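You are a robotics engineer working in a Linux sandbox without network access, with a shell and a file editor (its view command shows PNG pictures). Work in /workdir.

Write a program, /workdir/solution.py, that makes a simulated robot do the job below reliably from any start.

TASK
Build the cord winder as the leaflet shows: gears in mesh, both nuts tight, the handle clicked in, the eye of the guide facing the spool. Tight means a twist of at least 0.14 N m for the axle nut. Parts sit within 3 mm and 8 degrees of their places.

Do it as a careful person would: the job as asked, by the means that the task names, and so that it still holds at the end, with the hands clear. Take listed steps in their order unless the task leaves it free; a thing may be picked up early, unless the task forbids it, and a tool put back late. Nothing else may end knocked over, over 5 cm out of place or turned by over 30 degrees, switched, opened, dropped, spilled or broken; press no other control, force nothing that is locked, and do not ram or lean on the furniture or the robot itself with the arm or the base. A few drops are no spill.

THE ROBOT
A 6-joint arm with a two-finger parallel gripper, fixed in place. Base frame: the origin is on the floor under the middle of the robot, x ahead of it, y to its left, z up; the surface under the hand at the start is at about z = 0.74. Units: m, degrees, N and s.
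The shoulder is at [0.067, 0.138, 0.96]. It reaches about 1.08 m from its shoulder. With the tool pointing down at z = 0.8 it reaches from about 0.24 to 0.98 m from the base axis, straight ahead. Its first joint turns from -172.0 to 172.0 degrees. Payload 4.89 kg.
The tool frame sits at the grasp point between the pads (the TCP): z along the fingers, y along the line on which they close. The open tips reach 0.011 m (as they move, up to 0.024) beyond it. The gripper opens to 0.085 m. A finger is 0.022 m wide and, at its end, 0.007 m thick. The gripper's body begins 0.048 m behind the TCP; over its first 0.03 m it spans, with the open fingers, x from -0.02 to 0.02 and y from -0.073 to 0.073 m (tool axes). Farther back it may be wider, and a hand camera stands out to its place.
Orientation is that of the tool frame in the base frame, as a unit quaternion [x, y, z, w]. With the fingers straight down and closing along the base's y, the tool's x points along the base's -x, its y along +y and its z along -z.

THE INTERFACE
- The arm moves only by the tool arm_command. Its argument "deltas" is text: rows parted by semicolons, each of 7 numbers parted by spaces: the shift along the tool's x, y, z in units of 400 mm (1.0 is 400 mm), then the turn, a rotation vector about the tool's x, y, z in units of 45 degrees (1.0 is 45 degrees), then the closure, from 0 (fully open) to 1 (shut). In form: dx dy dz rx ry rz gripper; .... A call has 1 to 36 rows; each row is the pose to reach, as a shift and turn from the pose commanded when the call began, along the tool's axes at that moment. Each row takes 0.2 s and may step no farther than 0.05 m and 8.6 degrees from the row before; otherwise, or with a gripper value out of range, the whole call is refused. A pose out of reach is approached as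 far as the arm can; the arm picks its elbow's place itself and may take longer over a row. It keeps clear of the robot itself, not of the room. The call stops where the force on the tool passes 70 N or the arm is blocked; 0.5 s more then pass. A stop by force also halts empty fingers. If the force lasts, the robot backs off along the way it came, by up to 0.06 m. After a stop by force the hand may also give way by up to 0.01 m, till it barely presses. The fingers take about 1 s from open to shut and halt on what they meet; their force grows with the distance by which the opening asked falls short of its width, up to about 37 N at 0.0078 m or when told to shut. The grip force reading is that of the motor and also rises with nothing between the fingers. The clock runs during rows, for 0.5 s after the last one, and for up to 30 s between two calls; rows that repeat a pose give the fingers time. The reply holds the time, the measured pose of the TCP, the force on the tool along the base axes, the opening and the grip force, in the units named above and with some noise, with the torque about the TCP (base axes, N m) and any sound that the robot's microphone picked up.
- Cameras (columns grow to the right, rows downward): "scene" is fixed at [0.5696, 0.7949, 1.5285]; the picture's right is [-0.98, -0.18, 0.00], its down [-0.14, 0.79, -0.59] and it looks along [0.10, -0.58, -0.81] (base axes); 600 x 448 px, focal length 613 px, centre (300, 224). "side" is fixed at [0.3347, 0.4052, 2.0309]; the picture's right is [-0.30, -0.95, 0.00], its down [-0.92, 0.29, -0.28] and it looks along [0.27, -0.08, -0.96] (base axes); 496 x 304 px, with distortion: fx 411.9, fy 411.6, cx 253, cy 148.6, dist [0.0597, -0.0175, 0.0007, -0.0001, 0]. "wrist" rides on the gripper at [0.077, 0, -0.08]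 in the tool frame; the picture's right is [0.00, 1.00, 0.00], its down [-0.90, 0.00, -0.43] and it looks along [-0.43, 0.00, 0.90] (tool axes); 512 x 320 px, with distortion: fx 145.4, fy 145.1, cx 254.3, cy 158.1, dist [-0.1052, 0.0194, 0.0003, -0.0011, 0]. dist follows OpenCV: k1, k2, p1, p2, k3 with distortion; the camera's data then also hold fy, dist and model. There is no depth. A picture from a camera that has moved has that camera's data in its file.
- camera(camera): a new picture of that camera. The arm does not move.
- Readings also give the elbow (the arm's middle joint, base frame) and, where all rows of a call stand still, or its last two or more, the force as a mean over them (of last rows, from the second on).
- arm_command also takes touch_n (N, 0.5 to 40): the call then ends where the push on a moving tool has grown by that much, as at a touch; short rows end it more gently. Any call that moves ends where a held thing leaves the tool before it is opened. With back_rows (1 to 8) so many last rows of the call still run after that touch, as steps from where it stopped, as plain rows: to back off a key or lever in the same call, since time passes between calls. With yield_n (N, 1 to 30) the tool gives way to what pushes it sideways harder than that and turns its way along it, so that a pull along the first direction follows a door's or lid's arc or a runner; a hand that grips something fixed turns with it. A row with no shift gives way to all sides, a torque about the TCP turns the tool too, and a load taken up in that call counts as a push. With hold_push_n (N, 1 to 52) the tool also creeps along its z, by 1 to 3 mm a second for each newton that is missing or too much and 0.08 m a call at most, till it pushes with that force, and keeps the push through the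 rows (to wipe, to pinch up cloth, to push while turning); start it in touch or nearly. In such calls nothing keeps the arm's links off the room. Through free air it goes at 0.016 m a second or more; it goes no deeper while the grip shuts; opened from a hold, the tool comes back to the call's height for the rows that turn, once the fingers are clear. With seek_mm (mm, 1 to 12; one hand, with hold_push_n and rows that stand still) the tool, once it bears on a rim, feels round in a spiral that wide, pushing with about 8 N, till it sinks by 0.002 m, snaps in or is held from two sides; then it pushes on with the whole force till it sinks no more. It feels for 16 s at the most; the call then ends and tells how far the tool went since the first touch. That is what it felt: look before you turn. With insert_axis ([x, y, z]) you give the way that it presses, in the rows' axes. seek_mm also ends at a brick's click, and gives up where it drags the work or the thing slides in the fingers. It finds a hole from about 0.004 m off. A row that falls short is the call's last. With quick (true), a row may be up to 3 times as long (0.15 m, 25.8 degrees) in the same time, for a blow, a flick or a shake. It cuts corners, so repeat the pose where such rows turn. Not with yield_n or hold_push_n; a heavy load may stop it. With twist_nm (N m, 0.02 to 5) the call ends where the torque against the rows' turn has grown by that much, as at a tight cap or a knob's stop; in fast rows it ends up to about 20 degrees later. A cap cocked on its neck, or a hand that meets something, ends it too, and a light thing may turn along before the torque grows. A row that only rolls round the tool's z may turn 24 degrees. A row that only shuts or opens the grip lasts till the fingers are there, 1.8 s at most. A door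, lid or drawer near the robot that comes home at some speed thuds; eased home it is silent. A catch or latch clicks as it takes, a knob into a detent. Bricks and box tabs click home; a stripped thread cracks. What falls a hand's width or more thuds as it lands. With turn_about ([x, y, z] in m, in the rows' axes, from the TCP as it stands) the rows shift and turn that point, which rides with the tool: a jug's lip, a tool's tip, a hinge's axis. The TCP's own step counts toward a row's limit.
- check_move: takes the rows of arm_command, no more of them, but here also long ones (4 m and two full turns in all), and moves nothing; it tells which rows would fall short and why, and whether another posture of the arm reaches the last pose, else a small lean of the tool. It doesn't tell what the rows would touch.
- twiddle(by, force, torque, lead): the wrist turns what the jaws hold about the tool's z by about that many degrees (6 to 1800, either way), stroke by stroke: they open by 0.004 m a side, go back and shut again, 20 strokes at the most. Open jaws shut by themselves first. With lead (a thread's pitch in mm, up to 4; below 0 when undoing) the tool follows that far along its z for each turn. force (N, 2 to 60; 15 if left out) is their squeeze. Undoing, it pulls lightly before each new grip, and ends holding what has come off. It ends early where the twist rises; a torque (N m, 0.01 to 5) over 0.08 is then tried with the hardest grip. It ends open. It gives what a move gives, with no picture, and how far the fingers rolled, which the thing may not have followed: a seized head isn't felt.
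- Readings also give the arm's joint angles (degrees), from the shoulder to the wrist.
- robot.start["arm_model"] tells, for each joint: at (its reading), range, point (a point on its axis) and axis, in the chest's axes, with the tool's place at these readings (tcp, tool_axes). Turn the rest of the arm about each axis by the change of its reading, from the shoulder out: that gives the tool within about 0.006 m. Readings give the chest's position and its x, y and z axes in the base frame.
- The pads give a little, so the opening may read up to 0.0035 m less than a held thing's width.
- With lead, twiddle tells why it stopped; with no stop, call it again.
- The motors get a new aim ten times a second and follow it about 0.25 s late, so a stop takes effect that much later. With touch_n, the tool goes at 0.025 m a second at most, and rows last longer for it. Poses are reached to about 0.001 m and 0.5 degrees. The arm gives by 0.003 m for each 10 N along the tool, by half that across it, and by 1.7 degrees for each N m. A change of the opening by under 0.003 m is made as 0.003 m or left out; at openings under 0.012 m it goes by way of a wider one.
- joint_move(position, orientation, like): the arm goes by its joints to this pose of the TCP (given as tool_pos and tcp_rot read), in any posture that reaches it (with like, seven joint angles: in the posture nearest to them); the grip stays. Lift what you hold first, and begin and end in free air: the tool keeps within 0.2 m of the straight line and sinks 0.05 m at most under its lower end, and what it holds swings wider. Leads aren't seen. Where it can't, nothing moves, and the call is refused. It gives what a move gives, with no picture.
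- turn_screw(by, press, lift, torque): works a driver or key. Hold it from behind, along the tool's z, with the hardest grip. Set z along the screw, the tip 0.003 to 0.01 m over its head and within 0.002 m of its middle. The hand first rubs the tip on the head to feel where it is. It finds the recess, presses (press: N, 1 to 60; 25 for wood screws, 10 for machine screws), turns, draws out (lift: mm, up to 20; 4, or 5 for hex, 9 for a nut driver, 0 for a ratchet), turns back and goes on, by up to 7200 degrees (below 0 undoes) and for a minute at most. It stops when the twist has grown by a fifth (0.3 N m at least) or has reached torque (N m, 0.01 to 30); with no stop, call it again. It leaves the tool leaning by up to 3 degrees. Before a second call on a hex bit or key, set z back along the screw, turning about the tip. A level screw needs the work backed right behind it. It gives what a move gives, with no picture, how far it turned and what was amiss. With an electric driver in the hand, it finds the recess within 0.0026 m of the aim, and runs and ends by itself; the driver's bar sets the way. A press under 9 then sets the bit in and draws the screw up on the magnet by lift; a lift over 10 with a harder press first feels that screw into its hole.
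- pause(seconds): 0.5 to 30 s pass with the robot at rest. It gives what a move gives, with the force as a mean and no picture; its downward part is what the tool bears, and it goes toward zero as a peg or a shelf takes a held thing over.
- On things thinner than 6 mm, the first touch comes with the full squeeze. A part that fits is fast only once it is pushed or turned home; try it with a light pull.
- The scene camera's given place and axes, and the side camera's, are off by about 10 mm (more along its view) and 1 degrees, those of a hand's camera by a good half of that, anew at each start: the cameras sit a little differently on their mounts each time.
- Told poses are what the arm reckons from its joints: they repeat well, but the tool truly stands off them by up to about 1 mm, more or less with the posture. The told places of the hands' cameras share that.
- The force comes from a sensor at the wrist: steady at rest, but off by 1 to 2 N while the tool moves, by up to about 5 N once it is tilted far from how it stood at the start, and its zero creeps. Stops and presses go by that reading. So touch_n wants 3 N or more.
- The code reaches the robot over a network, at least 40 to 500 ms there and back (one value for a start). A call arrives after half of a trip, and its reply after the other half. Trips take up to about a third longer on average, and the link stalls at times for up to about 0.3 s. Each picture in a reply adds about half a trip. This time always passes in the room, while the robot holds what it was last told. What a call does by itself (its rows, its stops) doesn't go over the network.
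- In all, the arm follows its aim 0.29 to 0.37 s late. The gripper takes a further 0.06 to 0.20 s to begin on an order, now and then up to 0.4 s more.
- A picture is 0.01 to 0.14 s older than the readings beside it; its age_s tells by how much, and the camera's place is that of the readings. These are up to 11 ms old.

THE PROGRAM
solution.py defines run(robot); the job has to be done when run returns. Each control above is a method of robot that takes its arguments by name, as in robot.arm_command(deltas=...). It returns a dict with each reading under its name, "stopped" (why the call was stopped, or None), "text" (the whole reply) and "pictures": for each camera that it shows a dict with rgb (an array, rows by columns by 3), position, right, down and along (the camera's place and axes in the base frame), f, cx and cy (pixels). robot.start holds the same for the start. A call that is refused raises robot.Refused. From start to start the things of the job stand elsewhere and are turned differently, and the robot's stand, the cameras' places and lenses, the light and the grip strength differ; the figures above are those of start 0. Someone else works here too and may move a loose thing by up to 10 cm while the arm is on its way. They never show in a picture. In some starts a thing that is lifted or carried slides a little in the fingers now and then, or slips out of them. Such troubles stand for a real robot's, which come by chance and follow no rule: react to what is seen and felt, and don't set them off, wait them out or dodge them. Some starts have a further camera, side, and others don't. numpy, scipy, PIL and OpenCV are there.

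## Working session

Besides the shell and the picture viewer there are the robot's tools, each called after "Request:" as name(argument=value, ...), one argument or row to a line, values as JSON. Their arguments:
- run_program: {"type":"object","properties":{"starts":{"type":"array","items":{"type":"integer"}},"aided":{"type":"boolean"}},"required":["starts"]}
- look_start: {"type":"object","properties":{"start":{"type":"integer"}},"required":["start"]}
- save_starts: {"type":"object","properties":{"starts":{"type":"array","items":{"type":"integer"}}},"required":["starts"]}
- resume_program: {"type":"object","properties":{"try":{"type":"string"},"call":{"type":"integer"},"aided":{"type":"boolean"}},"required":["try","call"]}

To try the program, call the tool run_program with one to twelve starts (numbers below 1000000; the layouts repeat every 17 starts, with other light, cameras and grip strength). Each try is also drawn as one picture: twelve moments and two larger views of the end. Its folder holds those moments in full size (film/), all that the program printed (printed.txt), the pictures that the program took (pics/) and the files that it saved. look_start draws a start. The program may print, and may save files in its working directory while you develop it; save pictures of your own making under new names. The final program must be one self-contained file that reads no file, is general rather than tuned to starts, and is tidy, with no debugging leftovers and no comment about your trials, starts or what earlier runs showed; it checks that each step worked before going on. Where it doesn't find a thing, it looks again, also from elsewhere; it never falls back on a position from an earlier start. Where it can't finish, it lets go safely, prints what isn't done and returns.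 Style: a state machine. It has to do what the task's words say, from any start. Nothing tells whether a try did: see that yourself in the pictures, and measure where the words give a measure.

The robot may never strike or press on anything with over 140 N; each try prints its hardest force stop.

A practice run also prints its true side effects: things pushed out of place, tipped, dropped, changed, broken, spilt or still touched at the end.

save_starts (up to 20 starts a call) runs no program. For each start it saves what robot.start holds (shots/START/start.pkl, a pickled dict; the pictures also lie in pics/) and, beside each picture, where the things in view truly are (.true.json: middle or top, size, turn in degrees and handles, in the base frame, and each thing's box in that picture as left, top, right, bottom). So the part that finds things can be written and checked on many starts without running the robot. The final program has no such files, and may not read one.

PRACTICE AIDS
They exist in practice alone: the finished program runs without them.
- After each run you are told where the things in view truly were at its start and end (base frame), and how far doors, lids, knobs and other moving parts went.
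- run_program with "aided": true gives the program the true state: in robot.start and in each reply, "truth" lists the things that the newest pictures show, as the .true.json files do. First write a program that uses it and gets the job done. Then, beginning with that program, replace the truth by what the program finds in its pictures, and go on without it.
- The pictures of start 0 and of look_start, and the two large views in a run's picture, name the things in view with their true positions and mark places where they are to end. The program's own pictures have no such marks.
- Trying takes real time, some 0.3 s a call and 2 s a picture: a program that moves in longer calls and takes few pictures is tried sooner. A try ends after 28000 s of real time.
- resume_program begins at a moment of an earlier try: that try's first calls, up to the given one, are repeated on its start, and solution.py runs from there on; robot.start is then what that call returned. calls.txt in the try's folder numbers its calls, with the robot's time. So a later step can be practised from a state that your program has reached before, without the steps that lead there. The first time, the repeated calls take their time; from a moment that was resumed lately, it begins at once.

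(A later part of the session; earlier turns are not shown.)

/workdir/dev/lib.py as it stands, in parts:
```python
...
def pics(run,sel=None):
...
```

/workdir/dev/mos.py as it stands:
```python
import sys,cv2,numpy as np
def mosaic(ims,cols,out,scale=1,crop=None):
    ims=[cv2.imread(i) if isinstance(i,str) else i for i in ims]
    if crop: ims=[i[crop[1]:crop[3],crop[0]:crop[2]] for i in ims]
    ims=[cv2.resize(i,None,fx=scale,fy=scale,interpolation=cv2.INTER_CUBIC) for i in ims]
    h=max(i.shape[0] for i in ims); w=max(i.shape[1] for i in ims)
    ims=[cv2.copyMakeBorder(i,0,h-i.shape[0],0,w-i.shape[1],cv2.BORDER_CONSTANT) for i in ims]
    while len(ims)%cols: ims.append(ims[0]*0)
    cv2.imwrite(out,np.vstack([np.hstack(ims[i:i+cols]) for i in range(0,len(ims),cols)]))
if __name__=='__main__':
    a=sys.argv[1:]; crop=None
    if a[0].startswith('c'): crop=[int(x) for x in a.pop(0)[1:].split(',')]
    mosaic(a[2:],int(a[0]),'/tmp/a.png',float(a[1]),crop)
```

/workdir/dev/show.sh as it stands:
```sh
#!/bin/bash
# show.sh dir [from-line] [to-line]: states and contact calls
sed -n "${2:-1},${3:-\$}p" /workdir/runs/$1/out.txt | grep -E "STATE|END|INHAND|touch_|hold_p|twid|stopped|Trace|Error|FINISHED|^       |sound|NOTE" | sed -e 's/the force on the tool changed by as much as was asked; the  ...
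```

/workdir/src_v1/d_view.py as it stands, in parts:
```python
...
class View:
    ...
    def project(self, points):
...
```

```bash
cd /workdir; cat src/e_fit.py src/c_models.py
```

```text
# ---------------------------------------------------------------- fitting shapes to pictures

def seen_edges(view, shape, pose, terrain=None, most=2000):
    """The shape's edges in the base frame, without those that the hand or the terrain hides."""
    points, tangents = shape.edges(pose.local(view.pose.p), most)
    points, tangents = pose(points), tangents @ pose.R.T
    seen = view.sees(points, terrain)
    return points[seen], tangents[seen]


def settle(jacobian, offsets, strength, reach, stiffness, strain):
    """The step that lays model edges on picture edges, against springs that are strained so far.
    Also returns the share of the model's edges that then lie on one."""
    step = np.zeros(len(strain))
    for spread in np.geomspace(reach / 2, max(reach / 8, 0.45), 10):
        likeness = strength * np.exp(-0.5 * ((offsets - (jacobian @ step)[:, None]) / spread) ** 2)
        weights = strength * likeness / (likeness.sum(1, keepdims=True) + 0.15) / spread ** 2
        step = np.linalg.solve(jacobian.T * weights.sum(1) @ jacobian + np.diag(stiffness),
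                               jacobian.T @ (weights * offsets).sum(1) - stiffness * strain)
    return step, likeness.max(1).mean()


def calibrate(views, base, mount, reaches):
    """Fits the base's pose and the camera's mount together to the fixture's edges."""
    stiffness = np.repeat([0.1, 0.002, 0.004], [4, 3, 3]) ** -2
    for reach in reaches:
        matches = []
        for view in views:
            view.pose = view.told @ mount
            points, tangents = seen_edges(view, FIXTURE, base)
            offsets, strength, slopes = view.find_edges(points, tangents, reach)
            jacobian = np.column_stack([slopes, np.cross(points - base.p, slopes)[:, 2], -slopes @ view.pose.R,
                                        -np.cross(points - view.pose.p, slopes) @ view.pose.R])
            matches.append((jacobian, offsets, strength))
        strain = np.r_[np.zeros(4), mount.p, Rotation.from_matrix(mount.R).as_rotvec()]
        step, quality = settle(*joined(matches), reach, stiffness, strain)
        base = base.turned(rotation(step[3] * Z)).shifted(step[:3])
        mount = mount @ Pose(step[4:7], rotation(step[7:]))
    for view in views:
        view.pose = view.told @ mount
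    return base, mount, quality


def refine(views, shape, prior, play, terrain, reaches=(4, 2, 2), axes=np.eye(3)):
    """Fits a shape's pose to its edges. Play is how far it may be from the prior: three shifts
    in mm and three turns in degrees, on the given axes. Returns the pose and the fit's quality."""
    stiffness = 16 / (np.r_[np.multiply(play[:3], MM), np.radians(play[3:])] + 1e-6) ** 2
    pose, quality = prior, 0.0
    for reach in reaches:
        middle, matches = pose(shape.middle), []
        for view in views:
            points, tangents = seen_edges(view, shape, pose, terrain)
            if len(points) > 12:
                offsets, strength, slopes = view.find_edges(points, tangents, reach)
                jacobian = np.hstack([slopes @ axes, np.cross(points - middle, slopes) @ axes])
                matches.append((jacobian, offsets, strength))
        if not matches:
            return prior, 0.0
        turned = Rotation.from_matrix(pose.R @ prior.R.T).as_rotvec()
        strain = np.r_[(middle - prior(shape.middle)) @ axes, turned @ axes]
        step, quality = settle(*joined(matches), reach, stiffness, strain)
        pose = pose.turned(rotation(axes @ step[3:]), middle).shifted(axes @ step[:3])
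    return pose, quality


def agreement(views, kind, pose, terrain, shifts=np.zeros((1, 3))):
    """For each shift of the pose, how well the pictures show the part's edges and its colour there."""
    edges, colours, expected = [], [np.zeros((len(shifts), 4))], 0
    middle, body = pose(kind.shape.middle), pose(kind.shape.core)
    for view in views:
        slide = (view.project(middle + shifts) - view.project(middle))[:, None]
        points, tangents = kind.shape.edges(pose.local(view.pose.p), most=230)
        seen = view.sees(pose(points), terrain)
        expected += len(seen)
        pixels = view.project(pose(points[seen]))
        cosine, sine = unit(view.project(pose(points[seen] + 1e-4 * tangents[seen])) - pixels).T
        grain = view.read(view.grain, pixels + slide)
        aligned = grain[..., 0] * (cosine ** 2 - sine ** 2) + grain[..., 1] * 2 * cosine * sine
        left, right = (view.likeness(pixels + side * np.c_[sine, -cosine] + slide, kind.colour) for side in (-2, 2))
        edges.append(0.7 * aligned + 0.5 * np.abs(left - right))
        colours.append(view.likeness(view.project(body[view.sees(body, terrain)]) + slide, kind.colour))
    edges, colours = np.hstack(edges), np.hstack(colours)
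    return edges.sum(1) / max(edges.shape[1], 0.7 * expected) * np.interp(colours.mean(1), [0, 0.4], [0.3, 1])


def attitudes(kind, tilts):
    """Orientations with these tilts, close enough together for a fit to start from."""
    for tilt in tilts:
        directions = np.arange(0, 360, 360 if tilt == 0 else 30 if tilt < 50 else 15)
        count = 1 if not kind.period else 2 if tilt else max(3, int(kind.period / 20))
        for direction, spin in itertools.product(directions, np.arange(count) * kind.period / count):
            yield turn(Z, direction) @ turn(Y, tilt) @ turn(Z, spin)


def search(views, kind, spot, tilts, terrain, ground):
    """The pose on the ground near a spot in which a part best explains the pictures, and its agreement."""
    shape, trials = kind.shape, []
    span = 4 if shape.radius < 0.02 else 7
    places = np.mgrid[-span:span + 1, -span:span + 1, 0:1].reshape(3, -1).T * 0.003 + spot * [1, 1, 0]
    for R in attitudes(kind, tilts):
        middles = places - ground.headroom(places[:, None] + (shape.hull - shape.middle) @ R.T)[:, None] * Z
        usual = np.r_[spot[:2], middles[:, 2].min() + 0.003]
        scores = agreement(views, kind, Pose(usual - R @ shape.middle, R), terrain, middles - usual)
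        scores[middles[:, 2] > usual[2] + 0.05] = 0
        trials.append((scores.max(), Pose(middles[scores.argmax()] - R @ shape.middle, R)))
    trials.sort(key=lambda trial: -trial[0])
    return max((follow(views, kind, pose, terrain) for _, pose in trials[:4]), key=lambda fit: fit[1])


def follow(views, kind, pose, terrain, lean=12):
    """Corrects a nearly right pose of a resting part; returns it with its agreement with the pictures."""

    def merit(twin):
        marks = [view.likeness(view.project(twin(kind.mark[0])), kind.mark[1]) for view in views]
        return agreement(views, kind, twin, terrain)[0] + 0.1 * np.mean(marks) - abs(twin.tilt - pose.tilt) // 45

    pose, _ = refine(views, kind.shape, pose, (4, 4, 2, lean, lean, 12), terrain, (4, 2))
    if kind.twins:
        pose = max([pose] + [pose @ twin for twin in kind.twins], key=merit)
    if kind.reversible and pose.tilt > 90:
        pose = kind.reversed(pose)
    rest = kind.nearest_rest(pose)
    if np.radians(abs(pose.tilt - rest)) * kind.blob < 0.0016:
        pose, lean = pose.tilted_to(rest, kind.shape.middle), 0
    pose, _ = refine(views, kind.shape, pose, (4, 4, 2, lean, lean, 12), terrain, (2, 2))
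    return pose, agreement(views, kind, pose, terrain)[0]


def follow_upright(views, kind, pose, terrain, rises=(0,)):
    """Like follow, for a part that stands in its place, but may be turned or raised."""
    spins = np.arange(3) * kind.period / 3 if 0 < kind.period < 90 else (0,)
    return max((follow(views, kind, pose.turned(turn(Z, spin)).shifted(rise * Z), terrain, lean=0)
                for spin in spins for rise in rises), key=lambda fit: fit[1])


def follow_held(view, kind, pose, terrain):
    """Like follow, for a part that may have slid down or swung between the pads. Changes
    as small as the picture's own errors count only in part."""
    closing, pads = view.tool.R[:, 1], view.tool(0.015 * Z)
    level = unit(np.cross(closing, Z))
    axes = np.column_stack([level, closing, np.cross(level, closing)])
    fits = []
    for slide, swing in itertools.product(range(0, 21, 4), (0, -14, 14)):
        guess = pose.shifted(-slide * MM * axes[:, 2]).turned(turn(closing, swing), pads)
        fit, _ = refine([view], kind.shape, guess, (1 + slide / 4, 0.2, 4, 0.3, 5, 1.5), terrain, axes=axes)
        fits.append((fit, agreement([view], kind, fit, terrain)[0] - slide / 300 - abs(swing) / 300))
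    seen, score = max(fits, key=lambda fit: fit[1])
    shift, angle = pose.gap(seen)
    if np.radians(angle) * kind.shape.radius < 0.0012:
        seen = pose.toward(Pose(seen.p, pose.R), 1 if shift > 0.0012 else 0.4)
    return seen, score


def ground_plan(views, points, colour):
    """For each view and each point, how surely it shows the colour, and whether it is in the picture."""
    pixels = [view.project(points) for view in views]
    shown = np.array([view.shows(spots) for view, spots in zip(views, pixels)])
    return np.array([view.likeness(spots, colour) for view, spots in zip(views, pixels)]) * shown, shown


def colour_cast(views, base):
    """How the camera's tones differ from the usual ones, judged by the green base and the wooden board."""
    green = [(x, y, 0) for x in np.arange(-0.1, 0.07, 0.005) for y in (-0.03, 0.03)]
    wood = [(x, y, BOARD_MIDDLE[2]) for x in np.arange(-0.25, 0.25, 0.01) for y in (0.055, 0.09, 0.125)]
    return (usual_tone(views, base(green)) + usual_tone(views, base(wood))) / 2 - [-0.10, -0.175, 0]


def usual_tone(views, points):
    return np.median(np.vstack([view.tone(view.project(points[view.sees(points)])) for view in views]), axis=0)


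def find_base(view, table):
    """A rough pose of the base, as a green oblong on a wooden board, and how well that matches."""
    cell = 0.006
    grid = np.mgrid[-110:111, -110:111].transpose(1, 2, 0) * cell + view.pose.p[:2] + [0.15, 0]
    pixels = view.project(np.dstack([grid, np.full(grid.shape[:2], table - TABLE_LEVEL / 2)]))
    warmth = np.clip(view.tone(pixels)[..., 0], -0.45, 0.25)
    warmth = np.where(view.shows(pixels), warmth, -0.15).astype(np.float32)
    patch = np.mgrid[-60:61, -60:61].transpose(1, 2, 0) * cell
    best = (-1.0, None)
    for angle in range(0, 360, 3):
        q = patch @ turn(Z, angle)[:2, :2]
        outside = (np.abs(q - BOARD_MIDDLE[:2]) - BOARD_SIZE / 2).max(-1)
        green = np.all(np.abs(q) < [0.115, 0.045], axis=-1)
        wood, rim = (outside < 0) & ~green, (outside > 0) & (outside < 0.03)
        pattern = wood / wood.sum() - green / green.sum() / 2 - rim / rim.sum() / 2
        match = cv2.matchTemplate(warmth, pattern.astype(np.float32), cv2.TM_CCORR)
        i, j = np.unravel_index(match.argmax(), match.shape)
        if match[i, j] > best[0]:
            best = (match[i, j], Pose([*grid[i + 60, j + 60], table - TABLE_LEVEL], turn(Z, angle)))
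    return best


# ---------------------------------------------------------------- the winder
# The base's frame has its origin in the middle of its top, and x toward the guide's socket.
# The board's frame is that of the base in its usual place.

SHORT_AXLE = np.array([-48.0, 0, 0]) * MM
LONG_AXLE = np.array([28.6, 0, 0]) * MM
SOCKET = np.array([92.0, 0, 0]) * MM
HANDLE_STAND = np.array([-275.0, -20, -16]) * MM
GUIDE_STAND = np.array([270.0, 80, -16]) * MM
BOARD_MIDDLE = np.array([0, 40.0, -16]) * MM
BOARD_SIZE = np.array([620.0, 190]) * MM
TABLE_LEVEL = -25 * MM
CRANK_HOLE = np.array([-33.1, 0, 1]) * MM  # in the large gear's frame, where the handle's pin ends


def crank_seat(near):
    """The point of the crank hole's circle that is nearest to a point, both in the base's frame."""
    return SHORT_AXLE + turn(Z, heading(SHORT_AXLE - near)) @ CRANK_HOLE


def axle(at, shoulder):
    return Lathe([(0, 0), (5, 0), (5, shoulder), (2.9, shoulder), (2.9, shoulder + 11), (2, shoulder + 12),
                  (0, shoulder + 12)], at / MM)


def hub(radius, top):
    return Lathe([(5.2, 10), (radius, 10), (radius, top - 1), (radius - 1, top), (6.2, top), (5.2, top - 1)])


BOARD = Shape(
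    Prism([rectangle(619.2, 189.2)], -25, -16, BOARD_MIDDLE[:2] / MM, step=8),
    Prism([rectangle(40, 40), circle(4.8)], -16, -8, HANDLE_STAND[:2] / MM, step=4),
    Prism([rectangle(30, 30), rectangle(14.5, 14.5)], -16, -2, GUIDE_STAND[:2] / MM, step=4))
BASE = Shape(
    Prism([rectangle(229.4, 89.4)], -16, -0.4, step=4),
    Prism([rectangle(20.8, 20.8), rectangle(13.1, 13.1)], -0.4, 16, SOCKET[:2] / MM, step=2),
    axle(SHORT_AXLE, 28.5), axle(LONG_AXLE, 62.5))
FIXTURE = Shape(*BOARD.solids, *BASE.solids, step=10)


@dataclass(eq=False)
class Kind:
    """What is known of a sort of part. Its frame has z along its axis, and the origin in its foot."""

    name: str
    shape: Shape
    colour: tuple           # lowest and highest tone, see View.tone
    width: float            # where it is gripped
    grip_level: float       # how high on its axis it is gripped
    straddle: float         # the opening at which the fingertips land on its top
    blob: float             # radius of the patch of colour that it shows from above
    rests: tuple = (0, 90)  # tilts at which it can lie on a flat top
    leans: tuple = (15, 30, 45, 68)  # further tilts, where it is propped up
    period: float = 0.0     # the turn after which its outline repeats; 0 for a round part
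    reversible: bool = False
    twins: tuple = ()       # other poses with nearly the same outline
    mark: tuple = None      # a point and its colour, which tell those poses apart

    @property
    def height(self):
        return self.shape.points[:, 2].max()

    def nearest_rest(self, pose):
        return min(self.rests, key=lambda tilt: abs(tilt - pose.tilt))

    def reversed(self, pose):
        return pose.turned(turn(pose.R[:, 0], 180), pose(self.shape.middle))


BRASS = (-0.1, -3, -3), (0.42, -0.38, 3)
STEEL = (-0.11, -0.07, -0.5), (0.07, 0.16, 3)
SHADE = (-3, -3, -4), (3, 3, -0.15)

LARGE_GEAR = Kind(
    "large gear",
    Shape(Prism([cogs(26, [(47.6, 3.5), (51.5, 2.8), (55.3, 1.3)]), circle(4.05, CRANK_HOLE[0] / MM), circle(5.2)],
                0, 10, step=3), hub(12, 28)),
    ((-0.06, -0.32, -0.3), (0.08, -0.11, 3)), 0.024, 0.021, 0.013, 0.042, rests=(0,), leans=(12, 25, 40), period=360 / 26,
    twins=tuple(Pose(R=turn(Z, k * 360 / 26)) for k in range(1, 26)), mark=(CRANK_HOLE + 0.009 * Z, SHADE))
SMALL_GEAR = Kind(
    "small gear",
    Shape(Prism([cogs(12, [(19.5, 3.5), (23.5, 2.8), (27.2, 1.3)]), circle(5.2)], 0, 10, step=2), hub(8.9, 62)),
    ((0.48, -0.45, -3), (3, 0.15, 3)), 0.018, 0.048, 0.011, 0.019, rests=(0, 109), leans=(15, 30, 78, 94, 124, 140),
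    period=360 / 12)
SPOOL = Kind(
    "spool",
    Shape(Lathe([(9.4, 0.3), (27, 0.3), (27, 3), (14, 3), (14, 45), (27, 45), (27, 47.7), (9.4, 47.7)], step=2)),
    ((-3, 0.17, -3), (-0.14, 3, 3)), 0.054, 0.0463, 0.028, 0.024, reversible=True)
NUT = Kind(
    "nut", Shape(Lathe([(3.1, 0.4), (12.8, 0.4), (12.8, 11.6), (3.1, 11.6)])),
    BRASS, 0.026, 0.007, 0.013, 0.011, reversible=True)
HANDLE = Kind(
    "handle", Shape(Lathe([(0, 0), (3.8, 0), (3.9, 9), (7, 9), (8.4, 21), (8.4, 43), (5.5, 49), (0, 49)])),
    ((-0.11, -0.06, -3), (0.08, 0.16, -0.2)), 0.017, 0.032, 0, 0.011, leans=(70, 110),
    twins=(Pose(0.058 * Z, turn(X, 180)),), mark=(0.004 * Z, STEEL))
GUIDE = Kind(
    "guide",
    Shape(Prism([rectangle(11.7, 11.7)], 0, 45),
          Lathe([(7, -1), (10.1, -1), (10.1, 1), (7, 1)], (0, 0, 54), turn(Y, 90), step=3)),
    BRASS, 0.012, 0.033, 0, 0.010, leans=(72, 108), period=180)
```

```bash
cd /workdir; W=260 dev/show.sh 012_start60 | sed -n '/STATE locate .nut on the long/,$p' | grep -v "touch_=8" | head -60
```

```text
STATE locate [nut on the long axle] call 192 t494 pic 37
STATE pick [nut on the long axle] call 200 t506 pic 39
   #206 t518 arm_ deltas=12 touch_=5 p[207.2 132.9 8.8] tilt0 roll-6 F[ 0.4 -0.6 0.7] w38.0 g0 
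STATE inspect [nut on the long axle] call 208 t522 pic 40
   INHAND True change[-0. 0.2 -0.3] 0.0deg before: at[207.4 132.9 9.3] tilt0 err[-0.5 0.5 1.4] ttilt0 after: at[207.3 133.1 9. ] tilt0 err[-0.5 0.6 1.1] ttilt0 => cpu0.2 at[207.3 133.1 9. ] tilt0 err[-0.5 0.6 1.1] ttilt0
STATE insert [nut on the long axle] call 210 t522 pic 41
   #211 t525 arm_ deltas=4 p[207. 132.8 126.3] tilt0 roll-6 F[ 0. -0.9 -0.5] w0.0 g15 stopped in row 4: the held thing left the tool; the commanded pose is now the measured one => cpu0.0 at[207.3 133.1 9. ] tilt0 err[ -0.6 -31.4 33.1] ttilt174
STATE recover [nut on the long axle] call 211 t525 pic 41 => cpu0.0 at[207.3 133.1 9. ] tilt0 err[ -0.6 -31.4 33.1] ttilt174
STATE locate [nut on the long axle] call 212 t526 pic 41
STATE survey [nut on the long axle] call 219 t539 pic 43
   nut on the long axle at[207.4 164.4 -25.3] tilt0 err[-0.5 -0. -1.2] ttilt174
   handle at[-201.8 -76.3 -17.9] tilt90 err[-0.5 0.3 0.2] ttilt90
   guide at[270.2 79.8 -16.3] tilt0 err[-0.6 0.4 0.8] ttilt0
STATE locate [nut on the long axle] call 239 t570 pic 48
STATE pick [nut on the long axle] call 247 t592 pic 50
   #253 t603 arm_ deltas=12 touch_=5 p[206.5 164. -0.2] tilt0 roll-6 F[-0.5 -0.4 0.9] w38.0 g0 
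STATE inspect [nut on the long axle] call 255 t607 pic 51
   INHAND True change[-0. 0.2 -0.1] 0.0deg before: at[206.5 164. 0.2] tilt0 err[-0.4 0.6 1.4] ttilt180 after: at[206.5 164.2 0.1] tilt0 err[-0.4 0.8 1.2] ttilt180 => cpu0.2 at[206.5 164.2 0.1] tilt0 err[-0.4 0.8 1.2] ttilt180
STATE insert [nut on the long axle] call 257 t607 pic 52
   #258 t610 arm_ deltas=5 p[207.2 163.6 98.2] tilt0 roll-6 F[ 0.3 -0.8 -0.4] w0.0 g36 stopped in row 4: the held thing left the tool; the commanded pose is now the measured one => cpu0.0 at[206.5 164.2 0.1] tilt0 err[-0.4 -0.2 26.2] ttilt180
STATE recover [nut on the long axle] call 258 t610 pic 52 => cpu0.0 at[206.5 164.2 0.1] tilt0 err[-0.4 -0.2 26.2] ttilt180
STATE locate [nut on the long axle] call 259 t612 pic 52
STATE locate [nut on the long axle] call 266 t623 pic 54
STATE pick [nut on the long axle] call 273 t633 pic 56
   #279 t644 arm_ deltas=12 touch_=5 p[206.4 165.6 0.5] tilt0 roll-6 F[-0.3 -0.5 0.5] w37.6 g0 
STATE inspect [nut on the long axle] call 281 t648 pic 57
   INHAND True change[-0. 0.2 -0. ] 0.0deg before: at[206.4 165.3 -0.2] tilt0 err[-0.5 0.8 0.9] ttilt180 after: at[206.4 165.5 -0.2] tilt0 err[-0.5 1. 0.9] ttilt180 => cpu0.2 at[206.4 165.5 -0.2] tilt0 err[-0.5 1. 0.9] ttilt180
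STATE insert [nut on the long axle] call 283 t648 pic 58
   INHAND True change[-0.3 0.9 -1.2] 0.0deg before: at[ 28.7 0.5 102.7] tilt0 err[-1.1 0.9 0.8] ttilt180 after: at[ 28.4 1.3 101.5] tilt0 err[-1.4 1.8 -0.4] ttilt180
   #289 t658 arm_ deltas=7 touch_=5 p[29.4 -1. 99.8] tilt0 roll-7 F[ 0.1 -0.4 0.8] w25.6 g45 stopped in row 7: TOUCH
   INHAND True change[-0.1 0.2 -0.1] 0.0deg before: at[29.2 -0.2 72.9] tilt0 err[-1.6 1.3 -1. ] ttilt180 after: at[29.1 0.1 72.8] tilt0 err[-1.7 1.5 -1.1] ttilt180
   #292 t664 arm_ deltas=3 hold_p=10 insert=[-0.0, -0.0, 1.0] seek_m=4 p[28.5 -0.2 87.9] tilt0 roll-7 F[ 0.6 -0.3 1.5] w25.6 g45 the tool went since the first touch: [0.0007, 0.0008, -0.0121] / stopped in row 3: it sank and bears again, or is held from two sid
   #294 t666 arm_ deltas=1 touch_=5 p[28.6 -0.1 90.4] tilt0 roll-7 F[0.1 0.1 0. ] w25.6 g45  => cpu0.6 at[28.2 1. 63.4] tilt0 err[-1.6 2.5 1.5] ttilt180
STATE verify [nut on the long axle] call 296 t669 pic 60
STATE gauge [nut on the long axle] call 303 t676 pic 62
   #307 t687 arm_ deltas=7 touch_=4 p[28.8 -0.3 99. ] tilt0 roll-60 F[-0.1 0.5 1.4] w12.8 g0 stopped in row 7: TOUCH => cpu0.1 at[28.6 -0. 63.8] tilt0 err[-1.2 1.4 2. ] ttilt180
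STATE tighten [nut on the long axle] call 308 t688 pic 62
   #312 t694 arm_ deltas=6 touch_=5 p[28.1 0.5 88.7] tilt0 roll-60 F[-0.3 0. 0.4] w36.0 g0 
   #313 t762 twid by=1000 lead=1.0 torque=0.25 p[28.2 -0. 90.1] tilt1 roll40 F[ 0. -0.3 0.4] w38.4 g0 fingers rolled: 1000.0 / strokes: 7 => cpu0.2 at[28.6 -0. 63.8] tilt0 err[-0.2 0.4 2. ] ttilt180
STATE verify [nut on the long axle] call 315 t765 pic 62 => cpu0.4 at[28.4 0.5 62.7] tilt0 err[-0.4 0.9 0.8] ttilt180
STATE gauge [nut on the long axle] call 322 t772 pic 64
   #326 t782 arm_ deltas=6 touch_=4 p[28.9 0.4 99.1] tilt0 roll-60 F[-0.3 -0.4 1.1] w12.8 g0 stopped in row 6: TOUCH => cpu0.1 at[28.6 -0. 63.9] tilt0 err[-0.2 0.4 2.1] ttilt180
STATE tighten [nut on the long axle] call 327 t783 pic 64
   #331 t789 arm_ deltas=5 touch_=5 p[29. 0.1 88.7] tilt0 roll-60 F[-0.3 -0.4 0.8] w36.0 g0 
   #332 t856 twid by=1000 lead=1.0 torque=0.25 p[28.8 0.7 90.5] tilt1 roll40 F[-0.4 -0.4 0.2] w38.4 g0 fingers rolled: 1000.0 / strokes: 7 => cpu0.2 at[28.6 -0. 63.9] tilt0 err[-0.2 1.4 2.1] ttilt180
STATE verify [nut on the long axle] call 334 t859 pic 64 => cpu0.4 at[28.7 -0. 62.1] tilt0 err[-0.1 1.4 0.2] ttilt180
STATE gauge [nut on the long axle] call 341 t866 pic 66
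   #345 t876 arm_ deltas=6 touch_=4 p[28.4 -0. 98.8] tilt0 roll-60 F[ 0.3 -0.8 1.5] w12.8 g0 stopped in row 6: TOUCH => cpu0.1 at[28.6 -0. 63.6] tilt0 err[-0.2 0.4 1.8] ttilt180
STATE tighten [nut on the long axle] call 346 t877 pic 66
   #350 t883 arm_ deltas=6 touch_=5 p[28.8 0.2 88.7] tilt0 roll-60 F[-0.1 -0.9 0.8] w35.6 g0 
   #351 t950 twid by=1000 lead=1.0 torque=0.25 p[28.7 -0.3 90.2] tilt1 roll40 F[-0.7 -0.2 -0.2] w38.8 g0 fingers rolled: 1000.0 / strokes: 7 => cpu0.2 at[28.6 -0. 63.6] tilt0 err[-1.2 0.4 1.8] ttilt180
STATE verify [nut on the long axle] call 353 t953 pic 66 => cpu0.4 at[29.1 0.3 62.5] tilt0 err[-0.6 0.8 0.6] ttilt180
STATE gauge [nut on the long axle] call 360 t961 pic 68
   #364 t970 arm_ deltas=6 touch_=4 p[28.2 0.1 98.9] tilt0 roll-60 F[-0.1 0.1 1.8] w12.8 g0 stopped in row 6: TOUCH => cpu0.1 at[28.6 -0. 63.7] tilt0 err[-1.2 0.4 1.9] ttilt180
STATE tighten [nut on the long axle] call 365 t971 pic 68
   #369 t978 arm_ deltas=5 touch_=5 p[28.9 -0. 88.4] tilt0 roll-60 F[-0.1 -1.1 0.6] w36.4 g0 
   #370 t1045 twid by=1000 lead=1.0 torque=0.25 p[28.7 0.3 88.3] tilt1 roll39 F[-0.4 -0.7 0. ] w38.4 g0 fingers rolled: 1000.0 / strokes: 7 => cpu0.2 at[28.6 -0. 63.7] tilt0 err[-1.2 -0.6 1.9] ttilt180
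STATE verify [nut on the long axle] call 372 t1048 pic 68 => cpu0.4 at[29.2 0.9 62.5] tilt0 err[-0.5 0.4 0.6] ttilt180
STATE gauge [nut on the long axle] call 379 t1055 pic 70
   #383 t1064 arm_ deltas=7 touch_=4 p[28.2 0.1 99. ] tilt0 roll-60 F[ 0.2 -0.7 0.9] w13.2 g0 stopped in row 7: TOUCH => cpu0.1 at[28.6 -0. 63.8] tilt0 err[-1.2 -0.6 2. ] ttilt180
```

```bash
cd /workdir; grep -l "ttilt1[678]" runs/*/out.txt; for r in runs/01[012]*; do echo -n "$r: "; W=260 dev/show.sh $(basename $r) | awk '/^STATE/{st=$2; part=$3 $6} /INHAND/ && part ~ /nut/ {n=split($0,a,"err"); printf "%s|%s ->%s ; ", st, substr(a[2],1,index(a[2],"]")), substr(a[3],1,index(a[3],"]"))}' | cut -c1-600; echo; done
```

```text
runs/011_start60/out.txt
runs/012_start56/out.txt
runs/012_start60/out.txt
runs/012_start61/out.txt
runs/010_start0: 
runs/010_start2: insert|[ 0.1 -0.5 0.6] ->[-0.1 -0.2 0.8] ; insert|[-0.1 -0. 0.6] ->[-0.2 0.2 0.7] ; 

runs/010_start3: 
runs/010_start5: insert|[-0.6 0.2 0.1] ->[-0.6 0.4 0.5] ; insert|[0.2 0.1 0.2] ->[0.1 0.5 0.9] ; 

runs/011_start3: insert|[-0. 0.2 0.1] ->[-0. 0.3 0.2] ; insert|[ 0.1 -0.2 2. ] ->[ 0.1 -0.1 2.1] ; 

runs/011_start52: insert|[-0. 0.7 0.9] ->[-0. 0.8 0.8] ; insert|[-0.2 -0. 0.3] ->[-0.2 -0.1 0.7] ; 

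runs/011_start55: insert|[0.1 1.7 1.1] ->[0.1 1.6 0.9] ; insert|[ 0.5 -0.1 0.6] ->[ 0.5 -0.2 0.8] ; 

runs/011_start56: insert|[ 0.2 -0.1 0.2] ->[ 0.2 -0.1 -0. ] ; insert|[-0.2 0.4 -0.1] ->[-0.1 0.4 -0.1] ; 

runs/011_start58: insert|[-0.6 1. 1.7] ->[-0.6 1.1 1.5] ; insert|[-0.2 0.9 1.5] ->[-0.3 1. 1.6] ; 

runs/011_start60: 
runs/011_start61: 
runs/011_start65: insert|[0.1 0.7 1.5] ->[0. 0.9 1.6] ; insert|[ 0.2 -1.7 2.1] ->[ 0.1 -1.6 2.2] ; 

runs/012_start52: inspect|[0. 2.2 1.5] ->[-0. 2.6 -0.6] ; insert|[ 0.1 0.4 -1.1] ->[-0.1 1.1 -6.1] ; inspect|[-0.2 -0.7 0.5] ->[-0.4 -0.6 1.7] ; insert|[-0.2 -1.5 1.5] ->[-0.2 -1.5 1.8] ; insert|[-0.1 -1.5 2. ] ->[-0.1 -1.5 2.1] ; 

runs/012_start55: inspect|[ 0.4 1. -0.3] ->[ 0.3 1.1 -0.4] ; insert|[ 0.4 0.9 -0.2] ->[ 0.4 1. -0.3] ; inspect|[ 0.5 0.3 -0.3] ->[ 0.4 -0.1 0.9] ; insert|[-0.1 0.6 1.2] ->[-0.1 0.6 1.3] ; 

runs/012_start56: inspect|[0.3 0.2 0.5] ->[ 0.8 1.1 -0.5] ; insert|[-0.2 1.3 -0.5] ->[-0.2 3.7 -3.1] ; inspect|[-0.1 -1. 0.8] ->[ 0.2 0.5 -0.3] ; insert|[ 0.3 1.2 -0.2] ->[ 0.3 1.5 -0.6] ; 

runs/012_start57: inspect|[-0.4 1.1 -0.3] ->[-0.4 1.2 -0.3] ; insert|[-0.4 1.7 0.2] ->[-0.7 2.5 -1.2] ; inspect|[-0.3 1.2 -0.4] ->[-0. 2.1 -1.9] ; insert|[-0.9 2.1 -1.6] ->[-1.2 3. -2.6] ; insert|[-1.4 3. -2.9] ->[-1.4 3. -2.7] ; 

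runs/012_start59: inspect|[1.5 0.7 1. ] ->[1.4 0.9 0.8] ; insert|[1.7 1. 0.2] ->[ 1.3 2.6 -1.5] ; inspect|[1.4 0.4 0.8] ->[1.4 0.5 0.9] ; insert|[2. 0.5 1.8] ->[ 0.9 4.8 -3.4] ; 

runs/012_start60: inspect|[-0.7 0.2 1.2] ->[-0.7 0.3 0.9] ; insert|[-0.7 0.4 0.9] ->[-0.8 0.5 0.7] ; inspect|[-0.5 0.5 1.4] ->[-0.5 0.6 1.1] ; inspect|[-0.4 0.6 1.4] ->[-0.4 0.8 1.2] ; inspect|[-0.5 0.8 0.9] ->[-0.5 1. 0.9] ; insert|[-1.1 0.9 0.8] ->[-1.4 1.8 -0.4] ; insert|[-1.6 1.3 -1. ] ->[-1.7 1.5 -1.1] ; 

runs/012_start61: inspect|[-0.1 -0.3 0.3] ->[-0.2 -0.2 0.4] ; inspect|[-0.4 -0.9 0.4] ->[-0.4 -0.5 0.3] ; insert|[-0.6 0.2 -0.1] ->[-0.6 0.2 0.1] ; insert|[-0.7 -0.7 0.8] ->[-0.8 -0.5 0.6] ; 

runs/012_start62: inspect|[-0. 1. 0.5] ->[-0. 1.1 0.4] ; insert|[0.6 0.9 0.1] ->[ 0.6 0.8 -0. ] ; inspect|[0.4 0.3 0.7] ->[ 0.1 1.4 -0.6] ; insert|[-0.2 1.4 -1.4] ->[-0.6 3.3 -2.6] ; insert|[-1.1 3.5 -2.7] ->[-1.1 3.4 -3. ] ; inspect|[0.1 0.4 0.7] ->[-0.3 2. -0.6] ; insert|[-0. 2.6 -1.3] ->[-0. 2.6 -1.5] ; 

runs/012_start63: inspect|[-0.2 -0.6 -0.2] ->[-0.2 -0.5 -0.5] ; insert|[0. 0.3 0. ] ->[ 0.1 0.2 -0.2] ; inspect|[-0.5 -0.6 0.3] ->[-0.5 -0.5 0.3] ; insert|[-0.2 0.2 -0.4] ->[-0.2 0.2 -0.4] ; 

runs/012_start66: inspect|[-0.4 0.4 0.1] ->[-0.4 0.6 0.2] ; insert|[-0.6 0.7 0.8] ->[-0.6 0.7 0.7] ; inspect|[-0.8 0.8 2.1] ->[0.9 0.9 0.4] ; insert|[0.1 1.9 0.5] ->[ 0.2 0.5 -2.7] ; 
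```

```bash
cd /workdir; cat dev/lib.py; W=260 dev/show.sh 012_start61 | sed -n '/STATE locate .nut on the short/,$p' | grep -v "touch_=8" | head -32
```

```text
import glob,sys,pickle,os
sys.path.insert(0,'/workdir/dev')
from mos import mosaic
for _f in sorted(glob.glob('/workdir/src/*.py')):
    exec(compile(open(_f).read(),_f,'exec'))
np.set_printoptions(precision=2,suppress=True,linewidth=200)
def draw(v,P,sc=3,col=(255,0,255),im=None):
    im=cv2.resize(v.rgb[:,:,::-1],None,fx=sc,fy=sc,interpolation=cv2.INTER_CUBIC) if im is None else im
    for u in (v.project(P)+.5)*sc-.5:
        if abs(u).max()<1e4: cv2.circle(im,tuple(np.round(u*16).astype(int)),8,col,-1,cv2.LINE_AA,4)
    return im
def tile(v,shape,pose,N=300,pad=8):
    P=pose(shape.edges(pose.local(v.pose.p))[0]); u=v.project(P); c=(u.min(0)+u.max(0))/2; h=np.ptp(u,axis=0).max()/2+pad; s=N/2/h
    A=np.array([[s,0,N/2-s*c[0]],[0,s,N/2-s*c[1]]]); im=cv2.warpAffine(v.rgb[:,:,::-1],A,(N,N),flags=cv2.INTER_CUBIC)
    for q in u*s+A[:,2]: cv2.circle(im,tuple(np.round(q*16).astype(int)),6,(255,0,255),-1,cv2.LINE_AA,4)
    return im
def load(s):
    return pickle.load(open(glob.glob(f'/workdir/runs/00[789]_start{s}/log.pkl')[0],'rb'))
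cv2.setNumThreads(1)
def tool_of(l): return Pose(l[2]['tool_pos'],Rotation.from_quat(l[2]['tcp_rot']).as_matrix())
def views_of(s,L=None):
    L=L or load(s); c=pickle.load(open('/workdir/dev/cal008.pkl' if s>33 else '/workdir/dev/cal007.pkl','rb'))[s]; base,m=Pose(*c[:2]),Pose(*c[2:])
    V=[]
    for l in L:
        v=View(l[1],tool_of(l),l[2]['gripper_width'],m,np.zeros(3)); v.name=l[0]; v.truth=l[3]; v.rgb=np.asarray(l[1]['rgb'],np.uint8)
        V.append(v)
    P=base(np.array([[x,y,0] for x in np.arange(-.1,.07,.005) for y in (-.03,.03)])); Q=base(np.array([[x,y,-.016] for x in np.arange(-.25,.25,.01) for y in (.055,.09,.125)]))
    cast=np.mean([np.median(np.vstack([v.tone(v.project(p[v.sees(p)])) for v in V[1:7]]),0) for p in (P,Q)],0)-[-.10,-.175,0]
    for v in V: v.cast=cast; v.masks={}
    return V,base,m
KD={'large gear':LARGE_GEAR,'small gear':SMALL_GEAR,'cord spool':SPOOL,'axle nut':NUT,'crank handle':HANDLE,'cord guide':GUIDE}; SH={k:v.shape for k,v in KD.items()}
def mid(k): return (k.shape.points.min(0)+k.shape.points.max(0))/2
def close_pairs(V):
    C=[v for v in V if v.name.startswith('close')]
    for a,b in zip(C[::2],C[1::2]):
        n=a.name[6:]; c=[t for t in b.truth if t['name']==n]
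        if c: yield n,[a,b],min(c,key=lambda t:np.linalg.norm((t['centre']-b.tool.p)[:2]))
def pics(run,sel=None):
    out=[]; f=open(f'/workdir/runs/{run}/pics.pkl','rb'); D=[]
    while True:
        try: D.append(pickle.load(f))
        except EOFError: break
    last=D[-1]
    for i,d in enumerate(D):
        if sel is not None and i not in sel: out.append(None); continue
        v=View(d['picture'],Pose(*d['tool']),d['opening'],Pose(*last['mount']),last['cast']); v.d=d; v.truth=d['truth']; v.rgb=np.asarray(d['picture']['rgb'],np.uint8); v.base=Pose(*last['base']) if last['base'] else None
        out.append(v)
    return out
def builder_at(run,i):
    class Fake:
        def pause(s,seconds): return dict(tool_pos=[.6,.1,1.],tcp_rot=[0,1,0,0],gripper_width=.085)
    V=pics(run,list(range(9))+[i]); J=Builder(Fake()); J.bench=Bench(V[i].base,J.parts); J.bench.map_surroundings(V[1:9]+V[:1])
    for p,(pose,done,seat) in zip(J.parts,V[i].d['parts']): p.pose=pose and Pose(*pose); p.done=done; p.seat=seat
    return J
STATE locate [nut on the short axle] call 194 t344 pic 43
STATE pick [nut on the short axle] call 202 t355 pic 45
   #208 t371 arm_ deltas=12 touch_=5 p[-63.1 152.6 6.6] tilt12 roll-16 F[ 1.4 0.3 -0.7] w38.5 g0 
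STATE inspect [nut on the short axle] call 210 t375 pic 46
   INHAND True change[-0. 0.1 0.1] 0.0deg before: at[-64.1 143.4 5. ] tilt22 err[-0.1 -0.3 0.3] ttilt24 after: at[-64.2 143.6 5.1] tilt22 err[-0.2 -0.2 0.4] ttilt24 => cpu0.2 at[-64.2 143.6 5.1] tilt22 err[-0.2 -0.2 0.4] ttilt24
STATE insert [nut on the short axle] call 212 t375 pic 47
   #214 t379 arm_ deltas=4 p[-61.9 145.4 109. ] tilt12 roll-15 F[ 1.7 0.4 -0.7] w0.0 g28 stopped in row 1: the held thing left the tool; the commanded pose is now the measured one => cpu0.1 at[-64.2 143.6 5.1] tilt22 err[-80.1 -28.2 30.4] ttilt180
STATE recover [nut on the short axle] call 214 t379 pic 47 => cpu0.0 at[-64.2 143.6 5.1] tilt22 err[-80.1 -28.2 30.4] ttilt180
STATE locate [nut on the short axle] call 215 t381 pic 47
STATE survey [nut on the short axle] call 222 t392 pic 49
   nut on the short axle at[ 15.9 173.5 -25.2] tilt0 err[-0.2 -0.5 0.5] ttilt180
   nut on the long axle at[ 81.2 82.1 -16.6] tilt0 err[0.1 0. 0.1] ttilt0
   handle at[ -0. 104.3 -8. ] tilt90 err[-0.3 -0.4 0.6] ttilt90
   guide at[270.5 80. -16.3] tilt0 err[ 0.3 -0.3 0.4] ttilt0
STATE locate [nut on the short axle] call 242 t420 pic 54
STATE pick [nut on the short axle] call 250 t446 pic 56
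   #256 t463 arm_ deltas=12 touch_=5 p[ 15.8 168.5 0.8] tilt15 roll7 F[-0.4 0.6 0. ] w38.5 g0 
STATE inspect [nut on the short axle] call 258 t466 pic 57
   INHAND True change[-0. 0.4 -0.1] 0.0deg before: at[ 15.7 173.1 -0.3] tilt0 err[-0.4 -0.9 0.4] ttilt180 after: at[ 15.7 173.5 -0.4] tilt0 err[-0.4 -0.5 0.3] ttilt180 => cpu0.2 at[ 15.7 173.5 -0.4] tilt0 err[-0.4 -0.5 0.3] ttilt180
STATE insert [nut on the short axle] call 260 t466 pic 58
   INHAND True change[ 0. -0. 0.3] 0.0deg before: at[-48.4 0.2 68.2] tilt0 err[-0.6 0.2 -0.1] ttilt180 after: at[-48.4 0.1 68.4] tilt0 err[-0.6 0.2 0.1] ttilt180
   #267 t478 arm_ deltas=7 touch_=5 p[-47. -4.9 65.9] tilt15 roll-2 F[-0.5 0.7 -0.9] w25.5 g34 stopped in row 6: TOUCH
   INHAND True change[-0.1 0.2 -0.2] 0.0deg before: at[-48.5 0.2 40.1] tilt0 err[-0.7 -0.7 0.8] ttilt179 after: at[-48.6 0.4 39.9] tilt0 err[-0.8 -0.5 0.6] ttilt179
   #270 t486 arm_ deltas=3 hold_p=10 insert=[0.26, -0.0, 0.97] seek_m=4 p[-46.2 -5.9 54.6] tilt16 roll-1 F[0.9 1.1 1.4] w25.5 g34 the tool went since the first touch: [-0.0011, -0.0008, -0.0001] / stopped in row 3: it sank and bears again, or is held from two 
   #272 t488 arm_ deltas=1 touch_=5 p[-46. -5.8 55. ] tilt16 roll-1 F[ 0. 1. -0.2] w25.5 g34  => cpu0.6 at[-47.6 -0.1 29.2] tilt1 err[ 0.2 -0.2 0.9] ttilt180
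STATE verify [nut on the short axle] call 274 t491 pic 60
STATE gauge [nut on the short axle] call 281 t499 pic 62
   #285 t507 arm_ deltas=6 touch_=4 p[-48.5 0.3 64.4] tilt0 roll30 F[-0.3 0. 1.2] w12.7 g0 stopped in row 6: TOUCH => cpu0.1 at[-48. 0. 29.2] tilt0 err[-0.2 0.1 0.9] ttilt180
STATE tighten [nut on the short axle] call 286 t508 pic 62
   #290 t514 arm_ deltas=5 touch_=5 p[-47.8 0.1 53.6] tilt0 roll30 F[ 0.1 -0.2 -0.3] w35.6 g0 
   #291 t582 twid by=1000 lead=1.0 torque=0.25 p[-47.5 0.6 53.6] tilt1 roll130 F[ 0. -0.1 -0.7] w39.3 g0 fingers rolled: 1000.0 / strokes: 7 => cpu0.2 at[-48. 0. 29.2] tilt0 err[-0.2 -0.9 0.9] ttilt180
STATE verify [nut on the short axle] call 293 t585 pic 62 => cpu0.3 at[-48.3 0.1 32. ] tilt0 err[-0.5 -0.9 3.7] ttilt180
```

```bash
cd /workdir; W=260 dev/show.sh 012_start59 | sed -n '/STATE locate .nut on the long/,$p' | grep -v "touch_=8" | head -50
```

```text
STATE locate [nut on the long axle] call 221 t510 pic 44
STATE pick [nut on the long axle] call 228 t519 pic 46
   #234 t531 arm_ deltas=12 touch_=5 p[-4. 81.4 8.3] tilt0 roll28 F[ 0.6 -0.8 0.7] w38.0 g0 
STATE inspect [nut on the long axle] call 236 t534 pic 47
   INHAND True change[0. 0.1 0.1] 0.0deg before: at[-4.3 80.8 8.6] tilt0 err[1.4 0.4 0.8] ttilt0 after: at[-4.3 81. 8.7] tilt0 err[1.4 0.5 0.9] ttilt0 => cpu0.2 at[-4.3 81. 8.7] tilt0 err[1.4 0.5 0.9] ttilt0
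STATE insert [nut on the long axle] call 238 t534 pic 48
   INHAND True change[-1.3 4.8 -5.2] 5.7deg before: at[ 28.6 -0. 102.6] tilt0 err[2. 0.5 1.8] ttilt0 after: at[27.3 4.8 97.5] tilt6 err[ 0.9 4.8 -3.4] ttilt0
   #244 t543 arm_ deltas=7 touch_=5 p[29.1 -1.6 99.5] tilt6 roll-3 F[ 0.7 -0.2 -0.1] w26.0 g32 stopped in row 7: TOUCH => cpu0.3 at[28.6 0.3 69.7] tilt0 err[-7. 24.8 5.9] ttilt94
STATE verify [nut on the long axle] call 246 t546 pic 49
STATE locate [nut on the long axle] call 253 t553 pic 51
STATE survey [nut on the long axle] call 260 t561 pic 53
   nut on the long axle None
   handle at[-221.2 6.4 -7.7] tilt90 err[1. 0.7 1.5] ttilt90
   guide at[270.8 79.9 -16.1] tilt0 err[ 2.5 -0.2 1.1] ttilt0
STATE survey [nut on the long axle] call 280 t585 pic 58 => cpu12.1 None
   nut on the long axle None
   handle at[-221.2 6.2 -8.4] tilt90 err[1.1 0.6 0.7] ttilt90
   guide at[268.9 80.2 -16.5] tilt0 err[0.6 0.1 0.7] ttilt0
STATE survey [nut on the long axle] call 303 t624 pic 65
   nut on the long axle None
   handle at[-221.4 6.5 -7.9] tilt90 err[0.9 0.8 1.3] ttilt90
   guide at[270.5 79.9 -16.9] tilt0 err[ 2.2 -0.2 0.3] ttilt0
STATE survey [nut on the long axle] call 323 t663 pic 70 => cpu4.2 at[-44. -7.9 40.2] tilt88 err[ 6.9 -13. 6.6] ttilt0
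   nut on the long axle at[-44. -7.9 40.2] tilt88 err[ 6.9 -13. 6.6] ttilt0
   handle at[-221.3 6.4 -8.3] tilt90 err[1.1 0.8 0.9] ttilt90
   guide at[269.5 79.8 -15.4] tilt0 err[ 1.2 -0.3 1.9] ttilt0
STATE locate [nut on the long axle] call 346 t703 pic 77
STATE pick [nut on the long axle] call 353 t722 pic 79
   #359 t734 arm_ deltas=12 touch_=5 p[-42.8 -7.5 67.4] tilt11 roll-20 F[ 0.1 -0.3 0.9] w38.4 g0  => cpu0.4 at[-42.9 -8.6 42.7] tilt11 err[ 5.8 -7. 14.8] ttilt0
STATE locate [nut on the long axle] call 362 t738 pic 80
STATE survey [nut on the long axle] call 369 t745 pic 82
   nut on the long axle None
   handle at[-221.6 6.7 -7.8] tilt90 err[1. 0.9 1.3] ttilt90
   guide at[270.7 80.1 -15.4] tilt0 err[ 2.3 -0.1 1.8] ttilt0
STATE survey [nut on the long axle] call 389 t770 pic 87 => cpu12.4 None
   nut on the long axle None
   handle at[-221.1 6.6 -8.5] tilt90 err[1.2 0.9 0.6] ttilt90
   guide at[269.4 80.7 -16.5] tilt0 err[1.1 0.5 0.7] ttilt0
STATE survey [nut on the long axle] call 412 t808 pic 94
   nut on the long axle None
   handle at[-221.4 6.3 -7.8] tilt90 err[1. 0.6 1.4] ttilt90
   guide at[271.5 80. -17. ] tilt0 err[ 3.2 -0.2 0.3] ttilt0
STATE survey [nut on the long axle] call 432 t850 pic 99 => cpu4.2 None
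   nut on the long axle None
   handle at[-221.1 6. -8.7] tilt90 err[1. 0.5 0.5] ttilt90
   guide at[269.5 79.7 -16.4] tilt0 err[ 1.2 -0.4 0.9] ttilt0
STATE survey [nut on the long axle] call 455 t890 pic 106
   nut on the long axle None
   handle at[-221.4 6.5 -7.8] tilt90 err[1. 0.8 1.4] ttilt90
   guide at[270.6 79.9 -16.1] tilt0 err[ 2.3 -0.2 1.1] ttilt0
```

```bash
cd /workdir; export OMP_NUM_THREADS=1 OPENBLAS_NUM_THREADS=1; cat > dev/t_flip.py <<'E'
from lib import *
T=[]
for run,sel in (('012_start60',[37,38,39,40,48,49,50,51]),('012_start56',[37,38,39,40,51,52,53,54]),('012_start61',[43,44,45,46,54,55,56,57])):
    V=pics(run,sel)
    for i in sel:
        v=V[i]; t=min([t for t in v.truth if t['name']=='axle nut'],key=lambda t:np.linalg.norm(np.array(t['centre'])-v.tool.p))
        u=v.project(np.array(t['centre'])); h=32; N=190; s=N/2/h
        A=np.array([[s,0,N/2-s*u[0]],[0,s,N/2-s*u[1]]]); im=cv2.warpAffine(v.rgb[:,:,::-1],A,(N,N),flags=cv2.INTER_CUBIC)
        cv2.putText(im,f"{i} t{t.get('tilt',0)}",(2,12),0,.45,(255,0,255),1); T.append(im)
cv2.imwrite('dev/o.png',np.vstack([np.hstack(T[i:i+8]) for i in range(0,24,8)]))
print(t)
E
python dev/t_flip.py
```

```text
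{'name': 'axle nut', 'centre': [0.921, 0.234, 0.771], 'size': [0.026, 0.026, 0.012], 'yaw': 84.0, 'tilt': 180, 'foot_top_z': [0.765, 0.777]}
```

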